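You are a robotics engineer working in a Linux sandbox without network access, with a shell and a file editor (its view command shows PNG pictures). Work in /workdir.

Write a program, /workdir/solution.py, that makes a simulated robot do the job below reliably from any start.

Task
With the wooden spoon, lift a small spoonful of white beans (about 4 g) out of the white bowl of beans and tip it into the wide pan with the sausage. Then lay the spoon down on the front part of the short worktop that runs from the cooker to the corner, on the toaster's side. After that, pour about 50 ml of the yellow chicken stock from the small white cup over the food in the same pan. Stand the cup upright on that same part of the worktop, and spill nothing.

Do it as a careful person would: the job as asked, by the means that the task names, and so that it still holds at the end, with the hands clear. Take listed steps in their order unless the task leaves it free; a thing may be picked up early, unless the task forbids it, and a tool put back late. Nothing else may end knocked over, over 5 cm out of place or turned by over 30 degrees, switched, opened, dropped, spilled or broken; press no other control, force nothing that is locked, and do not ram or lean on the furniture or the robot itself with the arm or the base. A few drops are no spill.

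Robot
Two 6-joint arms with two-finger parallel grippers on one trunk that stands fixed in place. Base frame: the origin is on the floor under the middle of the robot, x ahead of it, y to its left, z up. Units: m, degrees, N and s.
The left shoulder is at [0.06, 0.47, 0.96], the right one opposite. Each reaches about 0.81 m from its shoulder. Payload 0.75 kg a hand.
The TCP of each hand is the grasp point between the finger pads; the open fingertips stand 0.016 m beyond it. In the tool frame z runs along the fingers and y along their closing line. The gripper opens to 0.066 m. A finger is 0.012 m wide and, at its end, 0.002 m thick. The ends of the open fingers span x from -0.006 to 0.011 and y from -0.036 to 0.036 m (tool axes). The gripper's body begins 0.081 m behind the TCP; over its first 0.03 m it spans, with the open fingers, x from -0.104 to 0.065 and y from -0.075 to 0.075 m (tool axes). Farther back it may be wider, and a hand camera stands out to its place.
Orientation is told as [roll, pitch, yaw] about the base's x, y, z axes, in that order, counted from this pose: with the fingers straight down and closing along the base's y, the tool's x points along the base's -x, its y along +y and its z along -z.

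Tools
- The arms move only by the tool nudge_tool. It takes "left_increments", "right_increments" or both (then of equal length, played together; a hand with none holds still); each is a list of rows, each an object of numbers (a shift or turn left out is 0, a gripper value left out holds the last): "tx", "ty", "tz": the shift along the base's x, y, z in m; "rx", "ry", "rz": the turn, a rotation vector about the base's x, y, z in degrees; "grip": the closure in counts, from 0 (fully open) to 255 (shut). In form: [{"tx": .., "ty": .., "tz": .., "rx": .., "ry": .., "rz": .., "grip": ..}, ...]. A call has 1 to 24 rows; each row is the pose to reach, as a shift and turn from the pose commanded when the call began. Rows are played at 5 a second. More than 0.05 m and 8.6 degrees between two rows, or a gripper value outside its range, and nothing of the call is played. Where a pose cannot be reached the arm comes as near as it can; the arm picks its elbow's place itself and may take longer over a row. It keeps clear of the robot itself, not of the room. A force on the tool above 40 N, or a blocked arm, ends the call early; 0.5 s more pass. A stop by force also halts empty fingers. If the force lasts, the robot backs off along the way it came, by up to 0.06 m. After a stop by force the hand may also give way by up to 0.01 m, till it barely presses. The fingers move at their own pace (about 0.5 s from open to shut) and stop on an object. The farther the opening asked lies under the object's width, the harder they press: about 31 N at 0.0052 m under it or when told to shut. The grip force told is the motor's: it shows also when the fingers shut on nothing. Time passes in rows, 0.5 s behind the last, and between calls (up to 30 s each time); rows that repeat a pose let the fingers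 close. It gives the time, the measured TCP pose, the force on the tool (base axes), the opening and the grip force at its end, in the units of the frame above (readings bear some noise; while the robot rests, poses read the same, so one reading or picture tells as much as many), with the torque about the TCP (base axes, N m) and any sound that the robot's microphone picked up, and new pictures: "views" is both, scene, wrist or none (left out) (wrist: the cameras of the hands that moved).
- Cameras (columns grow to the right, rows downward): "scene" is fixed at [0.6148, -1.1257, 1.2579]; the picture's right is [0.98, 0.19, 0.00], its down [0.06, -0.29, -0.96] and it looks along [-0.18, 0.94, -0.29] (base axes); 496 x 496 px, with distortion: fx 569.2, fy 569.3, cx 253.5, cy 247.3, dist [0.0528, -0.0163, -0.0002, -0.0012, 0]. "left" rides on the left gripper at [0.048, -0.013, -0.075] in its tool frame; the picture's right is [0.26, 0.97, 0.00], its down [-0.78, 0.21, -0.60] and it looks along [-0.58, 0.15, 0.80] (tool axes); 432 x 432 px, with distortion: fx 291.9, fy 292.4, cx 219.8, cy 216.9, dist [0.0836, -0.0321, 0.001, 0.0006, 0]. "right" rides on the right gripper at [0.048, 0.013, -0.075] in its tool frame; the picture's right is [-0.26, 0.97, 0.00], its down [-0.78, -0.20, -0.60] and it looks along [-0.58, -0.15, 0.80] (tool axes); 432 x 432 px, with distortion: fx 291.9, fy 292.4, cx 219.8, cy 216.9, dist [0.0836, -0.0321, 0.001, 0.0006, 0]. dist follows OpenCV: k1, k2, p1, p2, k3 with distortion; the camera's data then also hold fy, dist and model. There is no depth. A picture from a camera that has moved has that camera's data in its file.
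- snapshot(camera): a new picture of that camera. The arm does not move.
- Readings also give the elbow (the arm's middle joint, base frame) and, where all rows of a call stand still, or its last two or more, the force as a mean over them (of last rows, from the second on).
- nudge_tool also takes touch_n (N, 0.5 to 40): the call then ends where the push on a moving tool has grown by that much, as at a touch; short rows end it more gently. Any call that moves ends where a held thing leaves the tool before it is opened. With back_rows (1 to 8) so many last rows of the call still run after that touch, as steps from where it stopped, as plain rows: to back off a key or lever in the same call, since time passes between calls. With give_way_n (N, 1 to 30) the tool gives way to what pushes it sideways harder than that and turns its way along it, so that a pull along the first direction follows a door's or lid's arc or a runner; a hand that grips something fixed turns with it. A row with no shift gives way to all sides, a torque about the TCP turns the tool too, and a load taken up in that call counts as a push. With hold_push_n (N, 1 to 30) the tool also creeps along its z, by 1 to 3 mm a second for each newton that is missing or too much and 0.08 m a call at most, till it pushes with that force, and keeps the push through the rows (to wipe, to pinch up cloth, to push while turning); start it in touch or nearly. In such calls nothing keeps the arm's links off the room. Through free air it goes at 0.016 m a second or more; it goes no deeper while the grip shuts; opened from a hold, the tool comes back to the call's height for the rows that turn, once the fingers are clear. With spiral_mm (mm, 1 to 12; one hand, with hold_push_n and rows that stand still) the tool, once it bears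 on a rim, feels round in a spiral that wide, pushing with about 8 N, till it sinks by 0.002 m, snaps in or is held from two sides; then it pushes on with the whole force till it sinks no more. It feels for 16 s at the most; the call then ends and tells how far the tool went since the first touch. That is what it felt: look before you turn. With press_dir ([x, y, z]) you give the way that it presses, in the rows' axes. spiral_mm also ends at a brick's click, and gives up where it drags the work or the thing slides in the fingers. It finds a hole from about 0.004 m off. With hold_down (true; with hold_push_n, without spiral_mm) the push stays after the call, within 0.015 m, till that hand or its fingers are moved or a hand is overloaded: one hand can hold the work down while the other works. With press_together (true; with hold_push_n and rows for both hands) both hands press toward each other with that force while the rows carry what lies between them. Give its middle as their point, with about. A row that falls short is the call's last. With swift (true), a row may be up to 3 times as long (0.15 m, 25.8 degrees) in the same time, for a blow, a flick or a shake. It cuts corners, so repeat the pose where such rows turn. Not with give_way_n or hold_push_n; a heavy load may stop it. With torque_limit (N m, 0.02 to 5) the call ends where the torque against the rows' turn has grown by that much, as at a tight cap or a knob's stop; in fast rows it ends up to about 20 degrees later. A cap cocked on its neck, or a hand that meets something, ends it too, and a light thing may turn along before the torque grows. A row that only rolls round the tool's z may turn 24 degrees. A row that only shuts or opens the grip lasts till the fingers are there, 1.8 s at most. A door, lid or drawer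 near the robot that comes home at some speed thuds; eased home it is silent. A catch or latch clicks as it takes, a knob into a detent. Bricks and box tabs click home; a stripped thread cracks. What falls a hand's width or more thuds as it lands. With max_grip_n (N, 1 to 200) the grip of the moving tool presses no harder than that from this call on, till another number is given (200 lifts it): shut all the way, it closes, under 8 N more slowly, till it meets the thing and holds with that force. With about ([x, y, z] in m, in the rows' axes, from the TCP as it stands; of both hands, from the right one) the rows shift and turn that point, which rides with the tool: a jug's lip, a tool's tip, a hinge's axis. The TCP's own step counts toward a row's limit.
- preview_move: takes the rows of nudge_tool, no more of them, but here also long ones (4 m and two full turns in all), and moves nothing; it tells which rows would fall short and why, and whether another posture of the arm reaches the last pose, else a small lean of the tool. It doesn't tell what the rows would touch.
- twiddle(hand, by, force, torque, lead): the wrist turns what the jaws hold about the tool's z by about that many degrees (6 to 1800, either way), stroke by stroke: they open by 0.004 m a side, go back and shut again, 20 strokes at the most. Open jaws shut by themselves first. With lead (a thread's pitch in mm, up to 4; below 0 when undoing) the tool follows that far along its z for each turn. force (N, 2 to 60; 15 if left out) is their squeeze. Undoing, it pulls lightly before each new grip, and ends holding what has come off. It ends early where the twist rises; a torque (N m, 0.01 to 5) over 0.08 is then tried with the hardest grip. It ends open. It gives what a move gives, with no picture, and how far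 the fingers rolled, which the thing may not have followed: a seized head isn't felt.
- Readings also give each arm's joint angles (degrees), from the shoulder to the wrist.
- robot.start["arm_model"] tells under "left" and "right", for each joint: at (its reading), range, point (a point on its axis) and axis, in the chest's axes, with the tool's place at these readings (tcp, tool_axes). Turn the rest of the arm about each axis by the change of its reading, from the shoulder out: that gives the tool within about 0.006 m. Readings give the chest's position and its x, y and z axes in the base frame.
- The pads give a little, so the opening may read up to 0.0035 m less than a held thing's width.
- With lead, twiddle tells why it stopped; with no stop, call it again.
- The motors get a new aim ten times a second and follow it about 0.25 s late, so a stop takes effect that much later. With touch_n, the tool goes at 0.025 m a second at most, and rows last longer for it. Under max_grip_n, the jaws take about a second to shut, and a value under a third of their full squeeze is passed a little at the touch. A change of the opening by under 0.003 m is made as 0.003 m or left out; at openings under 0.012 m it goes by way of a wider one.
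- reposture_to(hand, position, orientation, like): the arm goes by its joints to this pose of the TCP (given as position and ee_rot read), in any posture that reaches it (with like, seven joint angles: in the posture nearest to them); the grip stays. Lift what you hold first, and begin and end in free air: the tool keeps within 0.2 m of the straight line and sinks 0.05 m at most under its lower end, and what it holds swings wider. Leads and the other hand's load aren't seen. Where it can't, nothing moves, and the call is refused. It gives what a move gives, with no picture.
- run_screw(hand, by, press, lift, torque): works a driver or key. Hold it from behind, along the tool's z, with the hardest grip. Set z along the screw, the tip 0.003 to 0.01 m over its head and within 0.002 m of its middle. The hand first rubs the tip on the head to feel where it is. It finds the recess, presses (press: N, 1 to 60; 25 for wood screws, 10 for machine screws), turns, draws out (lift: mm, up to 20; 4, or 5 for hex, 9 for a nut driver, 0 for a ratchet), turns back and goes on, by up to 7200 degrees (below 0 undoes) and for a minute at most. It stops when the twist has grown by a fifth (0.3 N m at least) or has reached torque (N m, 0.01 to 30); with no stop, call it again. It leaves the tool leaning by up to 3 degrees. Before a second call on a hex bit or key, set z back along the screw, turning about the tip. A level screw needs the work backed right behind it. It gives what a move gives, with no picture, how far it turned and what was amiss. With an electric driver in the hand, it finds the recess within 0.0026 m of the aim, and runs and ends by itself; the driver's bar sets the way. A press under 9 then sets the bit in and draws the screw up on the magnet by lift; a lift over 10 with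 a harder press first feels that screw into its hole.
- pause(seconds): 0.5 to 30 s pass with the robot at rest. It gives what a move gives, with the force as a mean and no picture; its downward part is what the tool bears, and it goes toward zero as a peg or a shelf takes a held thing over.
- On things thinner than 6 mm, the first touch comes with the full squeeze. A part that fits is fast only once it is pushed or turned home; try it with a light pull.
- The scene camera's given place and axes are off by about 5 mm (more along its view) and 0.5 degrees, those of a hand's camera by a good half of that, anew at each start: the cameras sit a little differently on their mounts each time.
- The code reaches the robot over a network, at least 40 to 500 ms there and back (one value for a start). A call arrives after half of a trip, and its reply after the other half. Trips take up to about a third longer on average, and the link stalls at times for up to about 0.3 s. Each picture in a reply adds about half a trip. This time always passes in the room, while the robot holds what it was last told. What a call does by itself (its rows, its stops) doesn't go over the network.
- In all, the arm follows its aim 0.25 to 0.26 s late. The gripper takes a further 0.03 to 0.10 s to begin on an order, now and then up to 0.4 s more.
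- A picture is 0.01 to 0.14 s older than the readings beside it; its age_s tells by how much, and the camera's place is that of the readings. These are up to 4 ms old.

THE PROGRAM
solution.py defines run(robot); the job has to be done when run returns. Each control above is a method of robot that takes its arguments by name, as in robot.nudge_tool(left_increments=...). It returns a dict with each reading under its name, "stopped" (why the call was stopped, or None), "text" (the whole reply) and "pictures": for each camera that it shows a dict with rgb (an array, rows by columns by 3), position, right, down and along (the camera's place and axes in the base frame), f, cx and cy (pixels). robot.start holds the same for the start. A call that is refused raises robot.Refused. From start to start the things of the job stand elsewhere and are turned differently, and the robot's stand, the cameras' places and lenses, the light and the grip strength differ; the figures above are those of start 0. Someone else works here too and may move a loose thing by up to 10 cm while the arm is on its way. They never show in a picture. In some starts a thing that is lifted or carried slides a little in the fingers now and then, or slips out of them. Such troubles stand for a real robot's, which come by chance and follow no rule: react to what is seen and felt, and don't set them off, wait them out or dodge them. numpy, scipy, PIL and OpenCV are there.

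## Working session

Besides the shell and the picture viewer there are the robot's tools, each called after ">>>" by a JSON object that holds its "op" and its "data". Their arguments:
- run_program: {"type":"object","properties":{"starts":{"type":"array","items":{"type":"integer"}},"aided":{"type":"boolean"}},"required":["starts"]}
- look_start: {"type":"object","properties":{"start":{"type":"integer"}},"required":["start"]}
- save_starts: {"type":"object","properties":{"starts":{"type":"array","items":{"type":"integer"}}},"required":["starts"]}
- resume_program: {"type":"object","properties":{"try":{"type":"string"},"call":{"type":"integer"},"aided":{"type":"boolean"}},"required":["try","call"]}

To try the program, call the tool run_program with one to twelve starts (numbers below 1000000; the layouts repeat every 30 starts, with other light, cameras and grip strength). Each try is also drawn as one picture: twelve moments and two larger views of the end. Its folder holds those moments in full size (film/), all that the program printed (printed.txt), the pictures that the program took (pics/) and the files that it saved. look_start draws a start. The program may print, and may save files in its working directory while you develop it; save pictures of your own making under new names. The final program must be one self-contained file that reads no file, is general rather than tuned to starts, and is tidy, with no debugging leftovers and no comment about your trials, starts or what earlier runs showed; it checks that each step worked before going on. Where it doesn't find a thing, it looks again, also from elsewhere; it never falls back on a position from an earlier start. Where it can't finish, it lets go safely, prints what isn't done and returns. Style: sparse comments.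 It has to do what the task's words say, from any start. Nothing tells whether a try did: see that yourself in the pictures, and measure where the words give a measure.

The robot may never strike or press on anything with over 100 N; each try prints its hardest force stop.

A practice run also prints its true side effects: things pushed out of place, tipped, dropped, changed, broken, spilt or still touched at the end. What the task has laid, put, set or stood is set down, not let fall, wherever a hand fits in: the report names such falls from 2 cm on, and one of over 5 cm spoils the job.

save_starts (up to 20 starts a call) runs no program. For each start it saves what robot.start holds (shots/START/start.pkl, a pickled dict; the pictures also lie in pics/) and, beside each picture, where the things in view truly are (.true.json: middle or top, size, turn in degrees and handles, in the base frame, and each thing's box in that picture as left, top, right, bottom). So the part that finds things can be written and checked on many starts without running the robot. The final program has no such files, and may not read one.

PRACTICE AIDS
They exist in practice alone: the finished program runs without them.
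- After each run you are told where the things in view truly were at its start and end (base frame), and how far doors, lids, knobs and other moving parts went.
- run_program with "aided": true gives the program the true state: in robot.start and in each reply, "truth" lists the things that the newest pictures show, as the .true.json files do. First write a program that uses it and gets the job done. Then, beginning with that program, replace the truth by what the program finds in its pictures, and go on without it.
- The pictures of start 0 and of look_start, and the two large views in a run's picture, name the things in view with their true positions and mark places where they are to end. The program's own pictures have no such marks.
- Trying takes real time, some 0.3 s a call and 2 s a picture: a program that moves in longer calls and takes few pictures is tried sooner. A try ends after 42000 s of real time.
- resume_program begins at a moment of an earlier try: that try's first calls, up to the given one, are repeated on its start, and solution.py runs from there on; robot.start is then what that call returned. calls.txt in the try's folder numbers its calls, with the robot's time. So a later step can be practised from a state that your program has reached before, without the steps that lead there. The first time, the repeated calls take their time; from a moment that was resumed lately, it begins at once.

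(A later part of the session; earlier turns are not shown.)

```bash
cd /workdir && cat src/10_core.py src/20_find.py
```

```text
"""Spoon beans into the pan, pour stock over them, and put spoon and cup back on the worktop.

The right arm does the work. It first calibrates its joints on the worktop's speckle, so that
everything after is measured by its camera and planned in one consistent frame. The left hand's
camera counts the beans on the spoon and keeps an eye on the pan.
"""
from itertools import product

import cv2
import numpy as np
from scipy.ndimage import binary_fill_holes, map_coordinates
from scipy.optimize import brentq, least_squares
from scipy.spatial.transform import Rotation

X, Y, Z = np.eye(3)
DOWN = np.diag([-1.0, 1.0, -1.0])

SHOULDER = {'right': np.array([0.06, -0.47, 0.96]), 'left': np.array([0.06, 0.47, 0.96])}
UPPER_ARM, CRANK, FOREARM, HAND = 0.3059, 11.31, 0.3, 0.2
# Narrower than the joints' ranges: a stretched elbow reads false forces and a straight wrist flips.
JOINT_LOW = np.array([-172, -100, 48, -120, 16, -168.0])
JOINT_HIGH = np.array([172, 68, 170, 120, 122, 168.0])

TOP = 0.914


class Trouble(Exception):
    """A step did not work."""


class Lost(Trouble):
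    """The held thing left the fingers."""


def unit(v):
    v = np.asarray(v, float)
    return v / np.linalg.norm(v, axis=-1, keepdims=True)


def spin(rotvec):
    return cv2.Rodrigues(np.radians(np.asarray(rotvec, float)))[0]


def turn(axis, degrees):
    return spin(degrees * np.asarray(axis))


def rotvec(R):
    return Rotation.from_matrix(R).as_rotvec(degrees=True)


def level(heading):
    return np.array([np.cos(np.radians(heading)), np.sin(np.radians(heading)), 0.0])


def bearing(v):
    return np.degrees(np.arctan2(v[1], v[0]))


def apart(a, b):
    return np.linalg.norm((a - b)[..., :2], axis=-1)


def at_height(p, z):
    return np.array([p[0], p[1], z])


def aim(heading, lean=0.0, roll=0.0):
    """Tool axes with the camera facing the heading and the fingers leaning that way."""
    return turn(Z, heading) @ turn(X, roll) @ turn(Y, -lean) @ DOWN


def ring(centre, radius, n=72, axes=np.eye(3), ahead=0.0):
    t = np.arange(n) * 2 * np.pi / n + ahead
    return centre + radius * (np.outer(np.cos(t), axes[:, 0]) + np.outer(np.sin(t), axes[:, 1]))


# ---------------------------------------------------------------- kinematics

def forward(side, q):
    upper = turn(Z, q[0]) @ turn(Y, q[1])
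    fore = upper @ turn(Y, q[2])
    R = fore @ Rotation.from_euler('ZYZ', q[3:], degrees=True).as_matrix()
    return SHOULDER[side] + upper @ turn(Y, CRANK) @ Z * UPPER_ARM + fore @ Z * FOREARM + R @ Z * HAND, R


def inverse(side, p, R):
    w = p - R[:, 2] * HAND - SHOULDER[side]
    c = np.clip((w @ w - UPPER_ARM ** 2 - FOREARM ** 2) / (2 * UPPER_ARM * FOREARM), -1, 1)
    bend = np.arccos(c)
    rise = np.arctan2(np.hypot(w[0], w[1]), w[2]) - np.arctan2(FOREARM * np.sin(bend), UPPER_ARM + FOREARM * c)
    q = [bearing(w), np.degrees(rise) - CRANK, np.degrees(bend) + CRANK]
    M = (turn(Z, q[0]) @ turn(Y, q[1] + q[2])).T @ R
    return np.r_[q, np.degrees([np.arctan2(M[1, 2], M[0, 2]), np.arccos(np.clip(M[2, 2], -1, 1)),
                                np.arctan2(M[2, 1], -M[2, 0])])]


class Model:
    """How the hand and its camera truly lie against the motors' readings."""

    # joints 2 to 6 (degrees), camera tilt (degrees), tool shift and height of the stand (m)
    SPREAD = np.array([0.6, 0.8, 3.0, 1.2, 3.0, 0.3, 0.3, 0.004, 0.003, 0.005, 0.008])

    def __init__(self, side, x=np.zeros(11), camera_shift=np.zeros(3)):
        self.side, self.x, self.camera_shift = side, x, camera_shift
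        self.offsets, self.camera_tilt = np.r_[0, x[:5]], spin([x[5], x[6], 0])
        self.tool_shift, self.lift = x[7:10], x[10] * Z

    def true(self, p, R):
        p, R = forward(self.side, inverse(self.side, p, R) + self.offsets)
        return p + R @ self.tool_shift + self.lift, R

    def joints(self, p, R):
        return inverse(self.side, p - R @ self.tool_shift - self.lift, R) - self.offsets

    def reaches(self, *poses, spare=2.0):
        joints = (self.joints(*pose) for pose in poses)
        return all((q > JOINT_LOW + spare).all() and (q < JOINT_HIGH - spare).all() for q in joints)


def read_pose(reply, side):
    R = Rotation.from_euler('xyz', reply[side + '_ee_rot'], degrees=True).as_matrix() @ DOWN
    return np.array(reply[side + '_position'], float), R


# ---------------------------------------------------------------- pictures

class Picture:
    """A picture of a hand's camera, placed in the room by the model."""

    def __init__(self, reply, model):
        self.lens = lens = reply['pictures'][model.side]
        self.rgb = np.asarray(lens['rgb'], np.float32)
        self.read = p, R = read_pose(reply, model.side)
        self.width = reply[model.side + '_width']
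        axes = Rotation.from_matrix(np.array([lens['right'], lens['down'], lens['along']]).T).as_matrix()
        self.mount = R.T @ (np.asarray(lens['position']) - p), R.T @ axes
        self.place(model)

    def place(self, model, slip=np.zeros(6)):
        p, R = model.true(*self.read)
        self.hand = p, R = p + slip[:3], spin(slip[3:]) @ R
        self.eye = p + R @ (self.mount[0] + model.camera_shift)
        self.axes = R @ model.camera_tilt @ self.mount[1]

    def from_tool(self, points):
        return self.hand[0] + np.asarray(points) @ self.hand[1].T

    def to_tool(self, points):
        return (np.asarray(points) - self.hand[0]) @ self.hand[1]

    def project(self, points):
        v = (np.asarray(points) - self.eye) @ self.axes
        depth = np.maximum(v[..., 2], 1e-4)
        x, y = v[..., 0] / depth, v[..., 1] / depth
        k1, k2, p1, p2 = self.lens['dist'][:4]
        r2 = np.minimum(x * x + y * y, 2.0)
        g = 1 + k1 * r2 + k2 * r2 * r2
        u = self.lens['f'] * (x * g + 2 * p1 * x * y + p2 * (r2 + 2 * x * x)) + self.lens['cx']
        w = self.lens['fy'] * (y * g + p1 * (r2 + 2 * y * y) + 2 * p2 * x * y) + self.lens['cy']
        return np.clip(np.stack([u, w], -1), -5000, 5000)

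    def rays(self, pixels):
        lens = self.lens
        K = np.array([[lens['f'], 0, lens['cx']], [0, lens['fy'], lens['cy']], [0, 0, 1.0]])
        xy = cv2.undistortPoints(np.asarray(pixels, float).reshape(-1, 1, 2), K, np.asarray(lens['dist'], float))
        return np.c_[xy[:, 0], np.ones(len(xy))] @ self.axes.T

    def on_plane(self, pixels, z):
        rays = self.rays(pixels)
        return self.eye + rays * ((z - self.eye[2]) / np.minimum(rays[:, 2], -1e-3))[:, None]

    def sample(self, image, points):
        return cv2.remap(np.asarray(image, np.float32), self.project(points).astype(np.float32), None, cv2.INTER_LINEAR)

    def colours(self, tint, blur=0.8):
        """Brightness, redness and yellowness, the last two as log ratios against the worktop's tint."""
        r, g, b = np.moveaxis(cv2.GaussianBlur(self.rgb, (0, 0), blur) + 6, 2, 0)
        return (r + g + b) / 3 - 6, np.log(r / g) - tint[0], np.log(g / b) - tint[1]

    def tint(self):
        light, red, yellow = self.colours((0, 0))
        bright = light > 0.6 * np.percentile(light, 95)
        return np.array([np.median(red[bright]), np.median(yellow[bright])])


class Grid:
    """A level raster over the room; rows run along y and columns along x."""

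    def __init__(self, x0, x1, y0, y1, step):
        self.origin, self.step = np.array([x0, y0]), step
        self.xy = np.stack(np.meshgrid(np.arange(x0, x1, step), np.arange(y0, y1, step)), -1)

    def points(self, z):
        return np.dstack([self.xy, np.full(self.xy.shape[:2], z)])

    def place(self, cells, z):
        xy = self.origin + self.step * np.asarray(cells, float)
        return np.concatenate([xy, np.full(xy.shape[:-1] + (1,), z)], -1)


def shrink(mask, n):
    return cv2.erode(mask.astype(np.uint8), cv2.getStructuringElement(cv2.MORPH_ELLIPSE, (n, n))) > 0


def grow(mask, n):
    return cv2.dilate(mask.astype(np.uint8), cv2.getStructuringElement(cv2.MORPH_ELLIPSE, (n, n))) > 0


def blobs(mask, least):
    """Masks of the connected parts with at least so many cells, the largest first."""
    n, labels, stats, _ = cv2.connectedComponentsWithStats(mask.astype(np.uint8))
    order = sorted(range(1, n), key=lambda i: -stats[i, cv2.CC_STAT_AREA])
    return [labels == i for i in order if stats[i, cv2.CC_STAT_AREA] >= least]


def cells(mask):
    return np.argwhere(mask)[:, ::-1].astype(float)


def contrast(image, on, ahead, reach, aside=0):
    """For rows of outline pixels: by how much the image is higher on the left of their way."""
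    way = unit(ahead - on + 1e-9)
    leftward = np.stack([way[..., 1], -way[..., 0]], -1)
    left, right = (cv2.remap(image, (on + by * leftward).astype(np.float32), None, cv2.INTER_LINEAR,
                             borderValue=np.nan) for by in (aside + reach, aside - reach))
    return np.nan_to_num(left - right)


def lattice(middle, spans, counts):
    return middle + np.stack(np.meshgrid(*map(np.linspace, np.negative(spans), spans, counts)), -1).reshape(-1, len(spans))


def fit_outline(image, outline, x, spread, reaches, least, usable=None, signed=True):
    """Adjust x till outline(x) lies on the image's edges.

    outline(x) gives pixels on the edge and pixels a little farther along it, with the higher values on the
    left of that way. Returns x and, for each point, whether an edge of at least that slope was met there.
    """
    start = x = np.asarray(x, float)
    for reach in reaches:
        on, ahead = outline(x)
        way = unit(ahead - on + 1e-9)
        normal = np.stack([way[:, 1], -way[:, 0]], 1)
        steps = np.arange(-reach, reach + 0.01, 0.25)
        probes = on[:, None] + steps[:, None] * normal[:, None]
        slope = 4 * np.gradient(map_coordinates(image, [probes[..., 1], probes[..., 0]], order=1, cval=np.nan), axis=1)
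        slope = cv2.GaussianBlur(np.nan_to_num(slope), (7, 1), 1.5)
        slope = slope if signed else np.abs(slope)
        best = (slope * (1 - 0.4 * (steps / reach) ** 2)).argmax(1)
        found = on + steps[best, None] * normal
        good = (slope[np.arange(len(on)), best] > least) & (best > 0) & (best < len(steps) - 1)
        if usable is not None:
            good &= map_coordinates(usable.astype(np.uint8), [found[:, 1], found[:, 0]], order=0) > 0

        def misses(v):
            return ((outline(v)[0] - found) * normal).sum(1)

        def misfit(v, soft=max(0.5, reach / 4 * (reach > 5))):
            miss = misses(v)[good] / soft
            return np.r_[soft * np.sign(miss) * np.sqrt(np.log1p(miss ** 2)), 0.5 * (v - start) / spread]

        x = least_squares(misfit, x, x_scale=spread).x
    return x, good & (np.abs(misses(x)) < 1.2)


# ---------------------------------------------------------------- calibration

WORKTOP = Grid(0.22, 0.78, -0.85, -0.05, 0.00125)
PATCH = 13


def stone(picture, tint):
    light, red, yellow = picture.colours(tint, 1.0)
    return shrink(grow((light > 45) & (np.abs(red) < 0.08) & (np.abs(yellow) < 0.12), 5), 9)


def speckle(picture, tint):
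    """The worktop's texture as seen from straight above, and where it is visible."""
    points = WORKTOP.points(TOP)
    sight = points - picture.eye
    near = (sight ** 2).sum(2) / np.abs(sight[..., 2]) < 0.9
    seen = ((picture.sample(stone(picture, tint), points) > 0.99) & near).astype(np.float32)
    texture = picture.sample(np.log(picture.rgb.mean(2) + 6), points)
    texture -= cv2.GaussianBlur(texture * seen, (0, 0), 6) / (cv2.GaussianBlur(seen, (0, 0), 6) + 1e-6)
    return cv2.GaussianBlur(texture * seen, (0, 0), 0.9) * seen, seen


def match_speckle(a, b, reach):
    """Cells of two speckle maps that show the same spot."""
    size, edge = 2 * PATCH + 1, PATCH + reach
    both = (cv2.blur(a[1], (size, size)) > 0.85) & (cv2.blur(b[1], (size, size)) > (0.85 if reach < 10 else 0.3))
    pairs = []
    for row in range(edge, both.shape[0] - edge, 11):
        for col in range(edge, both.shape[1] - edge, 11):
            if not both[row, col]:
                continue
            score = cv2.matchTemplate(b[0][row - edge:row + edge + 1, col - edge:col + edge + 1],
                                      a[0][row - PATCH:row + PATCH + 1, col - PATCH:col + PATCH + 1],
                                      cv2.TM_CCOEFF_NORMED)
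            _, peak, _, (i, j) = cv2.minMaxLoc(score)
            if peak > 0.55 and 0 < i < 2 * reach and 0 < j < 2 * reach:
                fine = [0.5 * (lo - hi) / (lo - 2 * peak + hi - 1e-9) for lo, hi in
                        ((score[j, i - 1], score[j, i + 1]), (score[j - 1, i], score[j + 1, i]))]
                pairs.append((col, row, col + i - reach + fine[0], row + j - reach + fine[1]))
    pairs = np.array(pairs, float).reshape(-1, 4)
    if len(pairs) < 14:
        return pairs[:0]
    _, agree = cv2.findHomography(pairs[:, :2], pairs[:, 2:], cv2.RANSAC, 1.5 if reach > 10 else 0.7)
    return pairs[agree[:, 0] > 0] if agree is not None and agree.sum() >= 14 else pairs[:0]


def calibrate_joints(pictures, tint, model):
    """Fit the model so that all pictures agree on the worktop; also tells how many pictures took part."""
    spread = np.r_[Model.SPREAD, np.tile([0.0004] * 3 + [0.08] * 3, len(pictures))]
    x = np.r_[model.x, np.zeros(6 * len(pictures))] / spread

    def place_all(v):
        placed = Model(model.side, (v * spread)[:11], model.camera_shift)
        for picture, slip in zip(pictures, (v * spread)[11:].reshape(-1, 6)):
            picture.place(placed, slip)
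        return placed

    for reach in (36, 8, 4):
        place_all(x)
        maps = [speckle(picture, tint) for picture in pictures]
        links = []
        for i in range(len(pictures)):
            for j in range(max(0, i - 2) if reach > 10 else 0, i):
                pairs = match_speckle(maps[i], maps[j], reach)
                if len(pairs):
                    pairs = pairs[::len(pairs) // 40 + 1]
                    links.append([(k, (WORKTOP.place(c, TOP) - pictures[k].eye) @ pictures[k].axes)
                                  for k, c in ((i, pairs[:, :2]), (j, pairs[:, 2:]))])
        if not links:
            return model, 0

        def spots(k, rays):
            rays = rays @ pictures[k].axes.T
            return pictures[k].eye[:2] + rays[:, :2] * (TOP - pictures[k].eye[2]) / rays[:, 2:]

        def misfit(v):
            place_all(v)
            gaps = np.concatenate([(spots(*a) - spots(*b)).ravel() for a, b in links]) / 0.0004
            return np.r_[gaps / (1 + gaps ** 2 / 4) ** 0.25, v]

        x = least_squares(misfit, x, max_nfev=12).x
    return place_all(x), len({k for link in links for k, _ in link})


def calibrate_fingers(pictures, model):
    """Find the camera's place against the open fingertips, which stay dark in every picture."""
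    picture = pictures[-1]
    image = np.mean([np.minimum(p.rgb.mean(2), 100) for p in pictures], 0)
    image = cv2.GaussianBlur(image.astype(np.float32), (0, 0), 0.8)
    half = picture.width / 2 - 0.0005
    corners = np.array([[0.011, half + 0.0125, 0.005], [0.011, half, 0.016], [0.001, half, 0.016],
                        [-0.0048, half, -0.010]])
    t = np.linspace(0.15, 0.85, 10)[:, None]
    sides = [(a, b) for c in (corners[::-1], corners * [1, -1, 1]) for a, b in zip(c, c[1:])]
    on, ahead = (np.vstack([a + (b - a) * (t + d) for a, b in sides]) for d in (0, 0.01))

    def outline(shift):
        return picture.project(picture.from_tool(on - shift)), picture.project(picture.from_tool(ahead - shift))

    shift, good = fit_outline(image, outline, np.zeros(3), np.full(3, 0.004), (22, 10, 4, 3), 3.0)
    note('fingers', np.round(shift * 1000, 1), good.mean())  #D
    if good.mean() < 0.5:
        return model
    x = model.x.copy()
    x[7:10] -= shift
    return Model(model.side, x, model.camera_shift + shift)


# ---------------------------------------------------------------- finding things

SPOON_LENGTH, HEAD_LENGTH, HEAD_WIDTH = 0.326, 0.075, 0.0516
HANDLE_HEIGHT, HEAD_HEIGHT = 0.007, 0.011
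CUP_RADIUS, CUP_HEIGHT = 0.0248, 0.072
BOWL_RADIUS, BOWL_HEIGHT = 0.074, 0.072
CUP_SHAPE = ((0.0243, 0.0725), (CUP_RADIUS, 0.071), (0.024, 0.008), (0.021, 0.001))
BOWL_SHAPE = ((BOWL_RADIUS, 0.071), (0.071, 0.052), (0.065, 0.034), (0.053, 0.016))

COUNTER = Grid(0.2, 0.76, -0.8, -0.04, 0.001)
HOB = Grid(0.25, 0.85, -0.2, 0.4, 0.003)


def wood(picture, tint):
    light, red, yellow = picture.colours(tint)
    return (light > 30) & (red > 0.1) & (red < 0.42) & (yellow > 0.06) & (yellow < 0.65)


def stock(picture, tint):
    light, red, yellow = picture.colours(tint)
    return (light > 35) & (yellow > 0.6) & (yellow > 2.8 * red)


def find_edges(pictures, tint):
    """The worktop's front edge (x) and its edge at the cooker (y), or None."""
    seen = np.max([picture.sample(stone(picture, tint), COUNTER.points(TOP)) for picture in pictures], 0) > 0.9
    for top in blobs(shrink(seen, 21), 20000)[:1]:
        x, y = COUNTER.xy[top].T
        front = np.percentile(x[(y > -0.55) & (y < -0.25)], 0.5) - 0.013
        return front, np.percentile(y[x < front + 0.2], 99.5) + 0.013
    return None


def find_spoon(picture, tint):
    """The middle of the spoon's head and the level way from handle to head, on the worktop or the bowl, or None."""
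    for rest in (TOP, TOP + BOWL_HEIGHT):
        z = rest + HANDLE_HEIGHT
        for blob in blobs(picture.sample(wood(picture, tint), COUNTER.points(z)) > 0.5, 3000)[:4]:
            head = blobs(grow(shrink(binary_fill_holes(blob), 27), 27), 2300)
            if not head or head[0].sum() > 4000:
                continue
            handle = cells(blob & ~grow(head[0], 15))
            if len(handle) < 600:
                continue
            *way, x, y = cv2.fitLine(handle.astype(np.float32), cv2.DIST_HUBER, 0, 0.01, 0.01).ravel()
            straight = np.abs((handle - [x, y]) @ [way[1], -way[0]]) < 10
            anchor, way = COUNTER.place([x, y], z), np.r_[way, 0.0]
            middle = picture.on_plane(picture.project(COUNTER.place(cells(head[0]).mean(0), z)), rest + HEAD_HEIGHT)[0]
            way *= np.sign((middle - anchor) @ way)
            if straight.sum() > 600 and abs((middle - anchor) @ np.cross(Z, way)) < 0.008:
                return at_height(anchor + way * ((middle - anchor) @ way), rest + HEAD_HEIGHT), way
    return None


def handle_shift(picture, tint, head, way):
    """How far to the side the lying spoon's handle is found, or None if it is not about in its place."""
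    across = np.cross(Z, way)
    strip = Grid(HEAD_LENGTH / 2 - SPOON_LENGTH, -0.05, -0.016, 0.016, 0.0005)
    points = head - Z * (HEAD_HEIGHT - HANDLE_HEIGHT) + strip.xy @ [way, across]
    mask = picture.sample(wood(picture, tint), points)
    width = mask.sum(0) * strip.step
    whole = (width > 0.007) & (width < 0.016) & (mask[0] + mask[-1] == 0)
    marks = head + box((-0.052, -0.048, -0.02, -0.015), (-0.012, 0.012), 0)[:, :2].reshape(2, 4, 2) @ [way, across]
    neck, dish = np.split(picture.sample(wood(picture, tint), marks), 2, 1)
    if whole.sum() * strip.step < 0.03 or neck.mean() > 0.4 or dish.mean() < 0.4:
        return None
    return across * np.median(np.average(strip.xy[:, whole, 1], 0, mask[:, whole]))


def silhouette(picture, foot, shape):
    """The points that outline an upright round thing, counted from its foot, and points just ahead of them."""
    on = np.vstack([ring(Z * h, r) for r, h in shape])
    hull = on[cv2.convexHull(picture.project(foot + on).astype(np.float32), returnPoints=False)[::-1, 0]]
    hull = np.vstack([hull, hull[:1]])
    run = np.r_[0, np.cumsum(np.linalg.norm(np.diff(picture.project(foot + hull), axis=0), axis=1))]
    along = np.linspace(0, run[-1], 90, endpoint=False)
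    return [np.stack([np.interp(along + d, run, c) for c in hull.T], 1) for d in (0, 0.5)]


def fit_china(picture, guess, shape, search):
    """Where a white round thing stands near the guess, and the share of its outline that was seen."""
    image = np.log(cv2.GaussianBlur(picture.rgb[..., 2], (0, 0), 0.7) + 10)
    lit = shrink(picture.rgb.mean(2) > 0.3 * np.percentile(picture.rgb.mean(2), 90), 3)
    foot = at_height(guess, TOP)
    on, ahead = silhouette(picture, foot, shape)
    places = Grid(-search, search, -search, search, 0.0015).points(0).reshape(-1, 1, 3) + foot
    edges = contrast(image, picture.project(places + on), picture.project(places + ahead), 1.5)
    foot = places[np.clip(edges, -0.1, 0.3).mean(1).argmax(), 0]
    on, ahead = silhouette(picture, foot, shape)

    def outline(v):
        return [picture.project(v[:3] + points * [v[3], v[3], 1]) for points in (on, ahead)]

    v, good = fit_outline(image, outline, [*foot, 1], np.array([0.01, 0.01, 0.0002, 0.005]), (4, 3), 0.04, lit)
    return at_height(v, TOP), good.mean()


def find_cup(picture, tint):
    """The middle of the cup's foot, or None."""
    mask = picture.sample(stock(picture, tint), COUNTER.points(TOP + 0.05)) > 0.5
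    fits = [fit_china(picture, COUNTER.place(cells(blob).mean(0), TOP), CUP_SHAPE, 0.03)
            for blob in blobs(shrink(mask, 5), 60)[:3]]
    foot, seen = max(fits, key=lambda fit: fit[1], default=(None, 0))
    return foot if seen > 0.5 else None


def find_bowl(picture, tint, least=0.45):
    """The middle of the bowl's foot, or None."""
    light, red, yellow = picture.colours(tint, 1.5)
    points = COUNTER.points(TOP + BOWL_HEIGHT - 0.01)[::3, ::3]
    bright = light > 0.55 * np.percentile(light, 95)
    china = picture.sample(bright & (yellow < -0.07), points)
    beans = picture.sample(bright & (yellow > 0.04) & (yellow < 0.35) & (red > -0.02) & (red < 0.12), points)
    radius = 0.003 * np.hypot(*np.mgrid[-26:27, -26:27])
    wall, middle = ((radius > 0.06) & (radius < 0.075)).astype(np.float32), (radius < 0.035).astype(np.float32)
    score = (cv2.filter2D(china, -1, wall / wall.sum(), borderType=cv2.BORDER_CONSTANT)
             * (0.3 + cv2.filter2D(beans, -1, middle / middle.sum(), borderType=cv2.BORDER_CONSTANT)))
    foot, seen = fit_china(picture, points.reshape(-1, 3)[score.argmax()], BOWL_SHAPE, 0.03)
    return foot if seen > least and score.max() > least / 3 else None


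def find_food(picture, tint):
    """The middle of the sausage in the pan, or None."""
    light, red, yellow = picture.colours(tint, 1.0)
    meat = (light > 45) & (red > 0.13) & (red < 0.55) & (yellow < 0.2)
    mask = picture.sample(meat, HOB.points(TOP + 0.03)) > 0.5
    for blob in blobs(shrink(grow(mask, 9), 13), 1500)[:1]:
        (x, y), radius = cv2.minEnclosingCircle(cells(blob).astype(np.float32))
        if 0.09 < radius * HOB.step < 0.16:
            return HOB.place([x, y], TOP + 0.03)
    return None


def food_shift(before, now, pan):
    """How far the food has clearly moved between two pictures from one place."""
    views = [picture.sample(picture.rgb[..., 0], pan + Grid(-r, r, -r, r, 0.002).points(0))
             for picture, r in ((now, 0.2), (before, 0.09))]
    score = cv2.matchTemplate(*(v - cv2.GaussianBlur(v, (0, 0), 5) for v in views), cv2.TM_CCORR_NORMED)
    _, best, _, cell = cv2.minMaxLoc(score)
    note('food', round(best, 2), round(score[50:61, 50:61].max(), 2), np.array(cell) - 55)  #D
    return np.r_[np.array(cell) - 55, 0] * 0.002 * (best > max(0.3, 1.3 * score[50:61, 50:61].max()))


def bean_level(pictures, bowl):
    """The height at which two views of the beans agree best."""
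    disc = Grid(-0.04, 0.04, -0.04, 0.04, 0.0008)
    inside = np.linalg.norm(disc.xy, axis=2) < 0.04
    heights = np.arange(TOP + 0.015, TOP + BOWL_HEIGHT, 0.001)
    logs = [np.log(cv2.GaussianBlur(picture.rgb.mean(2), (0, 0), 0.8) + 6) for picture in pictures]
    scores = []
    for z in heights:
        views = [picture.sample(image, disc.points(z) + at_height(bowl, 0)) for picture, image in zip(pictures, logs)]
        scores.append(np.corrcoef([(v - cv2.GaussianBlur(v, (0, 0), 10))[inside] for v in views])[0, 1])
    note('bean level', heights[np.argmax(scores)], np.max(scores))  #D
    return heights[np.argmax(scores)] if np.max(scores) > 0.3 else None
```

```bash
cd /workdir && cat src/22_held.py src/23_count.py src/26_room.py src/30_arm.py src/40_job.py
```

```text
# ---------------------------------------------------------------- the spoon in the hand

PAD = 0.004
HANDLE_SHAPE = (-0.29, -0.23, -0.17, -0.12, -0.08, -0.04), (0.005, 0.0056, 0.006, 0.0055, 0.005, 0.0046)


def head_rim(t):
    """Points on the rim of the spoon's head, in the spoon's frame."""
    return np.stack([HEAD_LENGTH / 2 * np.cos(t), HEAD_WIDTH / 2 * np.sin(t) * (1 + 0.115 * np.cos(t)), 0 * t + 0.0035], -1)


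def seat_depth(opening):
    """The fingers close in toward their tips, so the opening tells how deep the handle lies."""
    return 0.010 - (0.0092 - opening) / 0.26


def seat_pose(seat):
    """The spoon's pose in the tool frame, from its lever, its place on the pads, and its lean, yaw and roll."""
    seat = np.asarray(seat, float)
    R = DOWN @ Rotation.from_euler('YZX', seat[..., 3:], degrees=True).as_matrix()
    return np.stack([0 * seat[..., 0] + PAD, seat[..., 1], seat[..., 2]], -1) + R[..., 0] * seat[..., :1], R


def held_outline(picture, seats):
    """For each seat: pixels on the spoon's edge, pixels just ahead of them, and which the fingers leave in view."""
    origin, R = seat_pose(seats)
    eye = np.einsum('ni,nij->nj', picture.to_tool(picture.eye) - origin, R)
    along = np.linspace(0.06, -0.06, 40) - seats[:, :1]
    side = unit(np.cross(eye, X))[:, None] * np.interp(along, *HANDLE_SHAPE)[..., None]
    t = np.radians(np.linspace(-150, 150, 50))
    axis, rims = along[..., None] * X, [np.broadcast_to(head_rim(t + d), (len(seats), 50, 3)) for d in (0, 0.01)]
    on = np.concatenate([axis + side, axis - side, rims[0]], 1)
    ahead = np.concatenate([axis + side - 1e-4 * X, axis - side + 1e-4 * X, rims[1]], 1)
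    on, ahead = (np.einsum('nij,nkj->nki', R, points) + origin[:, None] for points in (on, ahead))
    eye = picture.to_tool(picture.eye)
    past = eye + (on - eye) * ((eye[0] - 0.021) / np.maximum(eye[0] - on[..., :1], 1e-3))
    gap = picture.width / 2 + 0.092 * (0.016 - past[..., 2])
    seen = (on[..., 0] > 0.016) | ((on[..., 0] < -0.014) & (past[..., 1] < gap - 0.0008) & (on[..., 1] < 0.002))
    return picture.project(picture.from_tool(on)), picture.project(picture.from_tool(ahead)), seen


def fit_seat(picture, tint, guess):
    """How the spoon sits in the fingers, and the share of its outline that was seen."""
    r, g, _ = np.moveaxis(cv2.GaussianBlur(picture.rgb, (0, 0), 0.8), 2, 0)
    image = (r - np.exp(tint[0]) * g) / (cv2.GaussianBlur(g, (0, 0), 6) + 25)
    seat = np.r_[guess[0], -0.0005, seat_depth(picture.width) - 0.002, 20, 0, guess[5]]
    for reach, spans, counts in ((4, (0, 0, 0.004, 30, 0, 0), (1, 1, 3, 41, 1, 1)),
                                 (2, (0, 0.0006, 0.002, 2.5, 0.3, 14), (1, 3, 3, 7, 3, 5))):
        seats = lattice(seat, spans, counts)
        on, ahead, seen = held_outline(picture, seats)
        score = (np.clip(contrast(image, on, ahead, reach), -0.1, 0.12) * seen).sum(1)
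        seat = seats[(score - 0.01 * np.abs(seats - guess)[:, [3, 5]].sum(1)).argmax()]
    seen = held_outline(picture, seat[None])[2][0]
    seat, good = fit_outline(image, lambda v: [part[0, seen] for part in held_outline(picture, v[None])[:2]], seat,
                             np.array([0.001, 0.0003, 0.002, 3, 0.3, 2]), (4, 3), 0.012)
    fit_seat.parts = [(good[m[seen]].sum(), m[seen].sum()) for m in ((np.arange(130) < 80) & (np.arange(130) % 40 > 20), np.arange(130) >= 80)]  #D
    return seat, good.mean()


DISH = Grid(-0.044, 0.044, -0.032, 0.032, 0.0005)
BEAN_AREA = 1.15e-4


def find_dish(picture, head, axes):
    """The spoon's head as seen from straight above, or None."""
    r, _, b = np.moveaxis(cv2.GaussianBlur(picture.rgb, (0, 0), 0.8), 2, 0)
    image = (r - b) / np.percentile(r - b, 99)
    t = np.radians(np.linspace(-160, 160, 60))

    def outline(v):
        return [picture.project(v[..., None, :3] + head_rim(t + d) @ axes.T @ turn(Z, -v.flat[3])) for d in (0, 0.01)]

    places = lattice(np.r_[head, 0], (0.06, 0.06, 0.015, 0), (41, 41, 3, 1))
    place = places[np.clip(contrast(image, *outline(places), 4), -0.1, 0.3).sum(1).argmax()]
    place, good = fit_outline(image, outline, place, np.array([0.004, 0.004, 0.01, 4]), (6, 4, 3), 0.03)
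    note('dish', np.round(place - np.r_[head, 0], 3), good.mean())  #D
    if good.mean() < 0.45:
        return None
    return picture.sample(picture.rgb, place[:3] + DISH.points(0.0035) @ (turn(Z, place[3]) @ axes).T)


def count_beans(dish):
    """The number of beans on the spoon's head, reckoned both by their bright middles and by their area."""
    x, y = np.moveaxis(DISH.xy / [HEAD_LENGTH / 2, HEAD_WIDTH / 2], 2, 0)
    out = np.hypot(x, y / (1 + 0.115 * x))
    r, _, b = np.moveaxis(cv2.GaussianBlur(dish, (0, 0), 1.5) + 6, 2, 0)
    pale = np.log(b / r)
    pale -= np.percentile(pale[out < 0.9], 30)
    beans = grow(shrink((pale > 0.25) & (b > 1.1 * np.percentile(b[out < 0.9], 30)) & (out < 1.0) & (x > -0.8), 7), 7)
    bumps = (cv2.GaussianBlur(np.log(b), (0, 0), 4) - cv2.GaussianBlur(np.log(b), (0, 0), 9) > 0.24) & (out < 0.92)
    beans = np.any([np.zeros_like(beans)] + [blob for blob in blobs(beans, 160) if bumps[blob].any()], 0)
    relief = b * beans / np.percentile(b[beans], 90) if beans.any() else 0 * b
    relief = cv2.GaussianBlur(relief, (0, 0), 5) - cv2.GaussianBlur(relief, (0, 0), 9)
    middles = (relief >= cv2.dilate(relief, cv2.getStructuringElement(cv2.MORPH_ELLIPSE, (19, 19)))) & (relief > 0.04) & beans
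    note('beans', middles.sum(), round(beans.sum() * DISH.step ** 2 / BEAN_AREA, 1))  #D
    count_beans.masks = beans, middles  #D
    return (middles.sum() + beans.sum() * DISH.step ** 2 / BEAN_AREA) / 2


# ---------------------------------------------------------------- keeping clear

PAN_RADIUS, PAN_RIM, FOOD_TOP = 0.157, 0.99, 0.944


def box(xs, ys, zs):
    return np.stack(np.meshgrid(xs, ys, zs), -1).reshape(-1, 3)


BODY = np.vstack([box((-0.027, 0.027), np.linspace(-0.077, 0.077, 9), (-0.081, -0.111)),
                  box((-0.11, -0.06), (-0.025, 0.025), (-0.1, -0.155)),
                  box((0.035, 0.067), (-0.005, 0.033), (-0.07, -0.11)),
                  box((-0.03, 0.03), (-0.03, 0.03), np.linspace(-0.13, -0.23, 5))])


def hand_shape(opening):
    """Points that wrap the hand, in the tool frame."""
    return np.vstack([BODY] + [box((-0.006 - 0.15 * back, 0.011 + 0.1 * back),
                                   np.array([-1, 1]) * (opening / 2 + 0.003 + 0.3 * back), 0.016 - back)
                               for back in np.linspace(0, 0.09, 7)])


def placed(pose, points):
    return pose[0] + points @ pose[1].T


class Room:
    """The worktop's edges, the line behind which it is crowded, and where things were last seen."""

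    def __init__(self, front, side):
        self.front, self.side, self.back = front, side, front + 0.275
        self.bowl = self.cup = self.spoon = self.pan = None

    def on_front(self, p):
        return 0.03 < p[0] - self.front < 0.3 and 0.03 < self.side - p[1] < 0.48

    def solids(self, points):
        """For each thing: its name, how far the points lie beside it, and its height."""
        x, y, _ = points.T
        yield 'back', np.maximum(self.back - x, y - self.side + 0.04), 1.11
        yield 'robot', apart(points, SHOULDER['right']) - 0.07, 1.3
        if self.bowl is not None:
            yield 'bowl', apart(points, self.bowl) - BOWL_RADIUS, TOP + BOWL_HEIGHT
        if self.cup is not None:
            yield 'cup', apart(points, self.cup) - CUP_RADIUS, TOP + CUP_HEIGHT
        if self.spoon is not None:
            head, way = self.spoon
            along = np.clip((points - head) @ way, HEAD_LENGTH / 2 - SPOON_LENGTH, 0.012)
            half = np.where(along > -0.02, HEAD_WIDTH / 2, 0.007)
            yield 'spoon', apart(points, head + along[:, None] * way) - half, head[2] + 0.004
        if self.pan is not None:
            r = apart(points, self.pan)
            sector = 0.82 * np.abs(y - self.pan[1]) - 0.57 * np.abs(x - self.pan[0])
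            yield 'pan', r - PAN_RADIUS, FOOD_TOP
            yield 'pan', np.abs(r - PAN_RADIUS + 0.003) - 0.008, PAN_RIM
            yield 'pan', np.max([PAN_RADIUS - r, r - 0.47, sector], 0), np.interp(r, (0.16, 0.3), (0.995, 1.02))

    def sunk(self, points, margin, skip=()):
        """How far the points have to rise to stay the margin clear of all things but those named."""
        return max((height + margin - points[:, 2])[beside < margin].max(initial=-1.0)
                   for name, beside, height in self.solids(points) if name not in skip)


# ---------------------------------------------------------------- moving

OPEN, SHUT = 0, 255
FRICTION = np.array([0.15, 0.85, 0.45, 0.2, 0.2, 0.1])


def counts_for(opening):
    return round(SHUT * (1 - opening / 0.066))


def between(a, b, step=0.03, degrees=6.0):
    """Poses on the straight way from a to b, without a."""
    shift, w = b[0] - a[0], rotvec(b[1] @ a[1].T)
    n = int(np.ceil(max(1, np.linalg.norm(shift) / step, np.linalg.norm(w) / degrees)))
    return [(a[0] + shift * k / n, spin(w * k / n) @ a[1]) for k in range(1, n + 1)]


def raised(pose, by):
    return pose[0] + Z * by, pose[1]


def backed(pose, by):
    return pose[0] - pose[1][:, 2] * by, pose[1]


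class Arm:
    """An arm, moved in true poses."""

    def __init__(self, robot, side):
        self.robot, self.side, self.reply, self.model = robot, side, robot.start, Model(side)
        self.lead, self.trim = np.zeros(6), np.zeros(6)
        self.home, self.holds = self.read, None
        self.start_anew()

    def start_anew(self):
        self.order = self.read
        self.aimed = inverse(self.side, *self.order)

    @property
    def read(self):
        return read_pose(self.reply, self.side)

    @property
    def pose(self):
        return self.model.true(*self.read)

    @property
    def goal(self):
        return self.model.true(*forward(self.side, self.aimed))

    @property
    def width(self):
        return self.reply[self.side + '_width']

    def follow(self, poses, grip=(), free=True, **touch):
        """Play the poses as rows, leading the joints by their friction and sag."""
        if not self.model.reaches(*poses, spare=-4):
            raise Trouble('a pose is out of reach')
        orders, last = [], self.order
        for pose in poses:
            q = self.model.joints(*pose)
            self.lead = np.clip(self.lead + 2 * (q - self.aimed), -FRICTION, FRICTION)
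            self.aimed = q
            orders += between(last, forward(self.side, q + self.lead + self.trim), 0.048, 8.4)
            last = orders[-1]
        for first in range(0, len(orders), 24):
            part = orders[first:first + 24]
            rows = [dict(zip(('tx', 'ty', 'tz', 'rx', 'ry', 'rz'),
                             np.r_[p - self.order[0], rotvec(R @ self.order[1].T)].tolist())) for p, R in part]
            for row, counts in zip(rows, np.ravel(grip)):
                row['grip'] = int(counts)
            self.reply = self.robot.nudge_tool(**{self.side + '_increments': rows}, **touch)
            self.order = part[-1]
            log('move', self.reply, side=self.side, aimed=self.aimed, order=self.order, x=self.model.x, shift=self.model.camera_shift)  #D
            stopped = self.reply['stopped'] or ('out of reach' in self.reply['text'] and 'the arm fell short')
            if stopped:
                note('stopped:', self.reply['stopped'], [s for s in self.reply['text'].split('\n') if 'reach' in s])  #D
                self.start_anew()
                if touch:
                    return
                raise (Lost if 'left the tool' in stopped else Trouble)(stopped)
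        if free:
            self.trim = np.clip(self.trim + 0.7 * (self.aimed - inverse(self.side, *self.read)), -3, 3)
        note('   err', np.round((self.pose[0] - self.goal[0]) * 1000, 1), np.round(rotvec(self.pose[1] @ self.goal[1].T), 1), self.reply[self.side + '_wrist_force'], self.width)  #D

    def go(self, *poses, step=0.03, degrees=6.0, **options):
        """Move through the poses in straight lines."""
        poses = [self.goal, *poses]
        self.follow([p for a, b in zip(poses, poses[1:]) for p in between(a, b, step, degrees)], **options)

    def swing(self, pose, **options):
        """Move to the pose joint by joint, well above everything."""
        start, end = self.aimed, self.model.joints(*pose)
        if np.allclose(start, end, atol=0.3) and not options:
            return
        n = max(len(between(self.goal, pose, 0.036, 7.0)), int(np.abs(end - start).max() / 7))
        self.follow([self.model.true(*forward(self.side, q)) for q in np.linspace(start, end, n + 1)[1:]], **options)

    def carry(self, pose, clear, pace=1.0):
        """Move a load smoothly round the shoulder to the pose, in as low a bow as leaves each pose clear."""
        start, base = self.goal, SHOULDER[self.side]
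        a, b = (backed(end, HAND)[0] - base for end in (start, pose))
        sweep, reach = bearing(b) - bearing(a), max(np.linalg.norm(a), np.linalg.norm(b), 0.555)
        b, short = turn(Z, -sweep) @ b, rotvec(turn(Z, -sweep) @ pose[1] @ start[1].T)
        turns = [short, short - 360 * unit(short)] if np.linalg.norm(short) > 150 else [short]
        for bow, tuck, lag, w in product(np.arange(0, 0.13, 0.02), (0, 0.04, 0.08, 0.12), (1, 0.5, 2), turns):
            span = apart(start[0], pose[0]) + abs(start[0] - pose[0])[2] + 2 * bow + tuck
            poses, n = [], int(max(span / 0.02, np.linalg.norm(w) / 4 * max(lag, 1 / lag)) / pace)
            for s in 0.5 - 0.5 * np.cos(np.linspace(0, np.pi, n + 4)[1:]):
                wrist = a + (b - a) * s + (Z * bow - level(bearing(a)) * tuck) * np.sin(np.pi * s)
                wrist[:2] *= min(1, np.sqrt(max(reach ** 2 - wrist[2] ** 2, 0.01)) / np.hypot(*wrist[:2]))
                R = turn(Z, sweep * s) @ spin(w * s ** lag) @ start[1]
                poses.append(backed((base + turn(Z, sweep * s) @ wrist, R), -HAND))
            if self.model.reaches(*poses, spare=-2) and all(map(clear, poses)):
                return self.follow(poses)
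        raise Trouble('there is no free way to carry the load')

    def rise(self):
        """Go straight up, over the things on the worktop."""
        p, R = self.goal
        self.go((at_height(p, max(p[2], TOP + 0.13)), R), step=0.02)

    def go_home(self):
        self.swing(self.model.true(*self.home))

    def settle(self, within=0.001, tries=4):
        """Trim the order till the readings show the hand at its goal."""
        for _ in range(tries):
            (p, R), goal = self.pose, self.goal
            if np.linalg.norm(p - goal[0]) < within and np.linalg.norm(rotvec(R @ goal[1].T)) < 600 * within:
                break
            self.follow([goal])

    def set_grip(self, counts):
        self.follow([self.goal] * 3, grip=counts, free=False)
        return self.width

    def let_go(self, counts):
        """Ease the fingers off what they hold, then open them to these counts."""
        steps = [counts_for(self.width + more) for more in (-0.001, 0.0025, 0.006, 0.0095)]
        self.follow([self.goal] * 10, grip=np.repeat([*steps, counts], 2), free=False)

    def sight(self, distance, ahead):
        """The point in the tool frame that the camera shows so far off, so far ahead of the fingers' way."""
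        eye = np.array([0.05, 0.013 if self.side == 'right' else -0.013, -0.073])
        return eye + unit([-ahead, -7.7 * eye[1], 1]) * distance

    def gaze(self, target, heading, distance, lean=0, ahead=0.45):
        """The steepest pose in reach that shows the target, by default between the open fingertips."""
        for R in (aim(heading, lean + more) for more in range(0, 75, 3)):
            pose = target - R @ self.sight(distance, ahead), R
            if self.model.reaches(pose):
                return pose
        raise Trouble('no view of the place is in reach')

    def look(self):
        shot = self.robot.snapshot(camera=self.side)
        log('look', {**self.reply, **shot}, side=self.side, x=self.model.x, shift=self.model.camera_shift)  #D
        return Picture({**self.reply, 'pictures': shot['pictures']}, self.model)


# ---------------------------------------------------------------- the job

SURVEY = [(np.array(p), aim(*angles)) for p, angles in (
    ((0.33, -0.36, 1.15), (0, -6)), ((0.33, -0.27, 1.10), (-40, 0)), ((0.36, -0.2, 1.10), (-70, 10)),
    ((0.38, -0.33, 1.12), (-30, -15)), ((0.28, -0.42, 1.07), (15, 10)), ((0.33, -0.55, 1.10), (65, 0, 10)),
    ((0.33, -0.2, 1.15), (45, -5)))]
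PAN_VIEWS = [(np.array(p), aim(*angles)) for p, angles in (
    ((0.33, -0.08, 1.16), (45, 18)), ((0.40, -0.12, 1.18), (60, 20)), ((0.27, -0.02, 1.18), (20, 20)))]
FINDERS = {'spoon': find_spoon, 'bowl': find_bowl, 'cup': find_cup, 'pan': find_food}


def radial(p, side='right'):
    return bearing(p - SHOULDER[side])


def middle(found):
    return found[0] - found[1] * 0.06 if isinstance(found, tuple) else found


class Cook:
    """The two arms and what is known of the room."""

    def __init__(self, robot):
        self.robot, self.arm, self.helper = robot, Arm(robot, 'right'), Arm(robot, 'left')
        self.room = self.tint = self.post = self.pan_picture = None

    def survey(self):
        arm = self.arm
        pictures = [Picture(arm.reply, arm.model)]
        self.tint = pictures[0].tint()
        for shift in (0, 0.04):
            for p, R in SURVEY:
                arm.swing((p + X * shift, R))
                pictures.append(arm.look())
                tag('survey')  #D
            model, linked = calibrate_joints(pictures, self.tint, calibrate_fingers(pictures, arm.model))
            edges = find_edges(pictures, self.tint)
            note('model', linked, model.x, edges)  #D
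            if linked >= 6 and edges:
                break
        else:
            raise Trouble('the worktop was not recognised')
        arm.model, self.room = model, Room(*edges)
        for name in ('spoon', 'bowl', 'cup'):
            sightings = (FINDERS[name](picture, self.tint) for picture in pictures)
            setattr(self.room, name, next((found for found in sightings if found is not None), None))
        self.find_pan()

    def find_pan(self):
        """Locate the pan, and picture it with the left hand to notice later if it was moved."""
        self.locate('pan')
        self.post = self.helper.gaze(self.room.pan, radial(self.room.pan, 'left') - 10, 0.38, 20, 0.25)
        self.helper.swing(self.post)
        self.pan_picture = self.helper.look()

    def pan_moved(self):
        self.helper.swing(self.post)
        picture = self.helper.look()
        tag('post')  #D
        shift = food_shift(self.pan_picture, picture, self.room.pan)
        if shift.any():
            self.room.pan, self.pan_picture = self.room.pan + shift, picture
        return shift.any()

    def views(self, name):
        """Poses from which to look for the thing, the likeliest first."""
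        known = getattr(self.room, name)
        if name == 'pan':
            yield from PAN_VIEWS
        elif known is not None:
            heading = bearing(known[1]) if name == 'spoon' else radial(known)
            for aside, distance in ((0, 0.2), (-35, 0.23), (35, 0.23)):
                try:
                    yield self.arm.gaze(at_height(middle(known), 0.96), heading + aside, distance, -3)
                except Trouble:
                    pass
        yield from SURVEY

    def locate(self, name):
        """Look for the thing; tells the picture that showed it."""
        for pose in self.views(name):
            self.arm.swing(pose, grip=OPEN)
            picture = self.arm.look()
            found = FINDERS[name](picture, self.tint)
            tag(name); note(name, found)  #D
            if found is not None:
                setattr(self.room, name, found)
                return picture
        raise Trouble(f'the {name} is not to be seen')

    def watch(self, name):
        """Look at the thing till two looks agree; tells the last picture."""
        last = None
        for _ in range(6):
            picture = self.locate(name)
            place = middle(getattr(self.room, name))
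            if last is not None and apart(place, last) < 0.004:
                return picture
            last = place
        raise Trouble(f'the {name} does not stay in one place')


class Chore:
    """Work with a thing in the right hand; points(pose) wraps hand and thing."""

    def __init__(self, cook):
        self.cook, self.arm, self.helper, self.room = cook, cook.arm, cook.helper, cook.room

    def clear(self, pose, margin, skip=()):
        return self.room.sunk(self.points(pose), margin, skip) <= 0

    def fits(self, poses, margin, skip=()):
        return self.arm.model.reaches(*poses) and all(self.clear(pose, margin, skip) for pose in poses)

    def carry(self, pose, pace=1.0):
        """Carry the thing to the pose, no nearer to anything than at the two ends."""
        margin = next((m for m in (0.01, 0.005, 0) if all(self.clear(end, m + 0.001) for end in (self.arm.goal, pose))), -0.01)
        self.arm.carry(pose, lambda passed: self.clear(passed, margin), pace)
```

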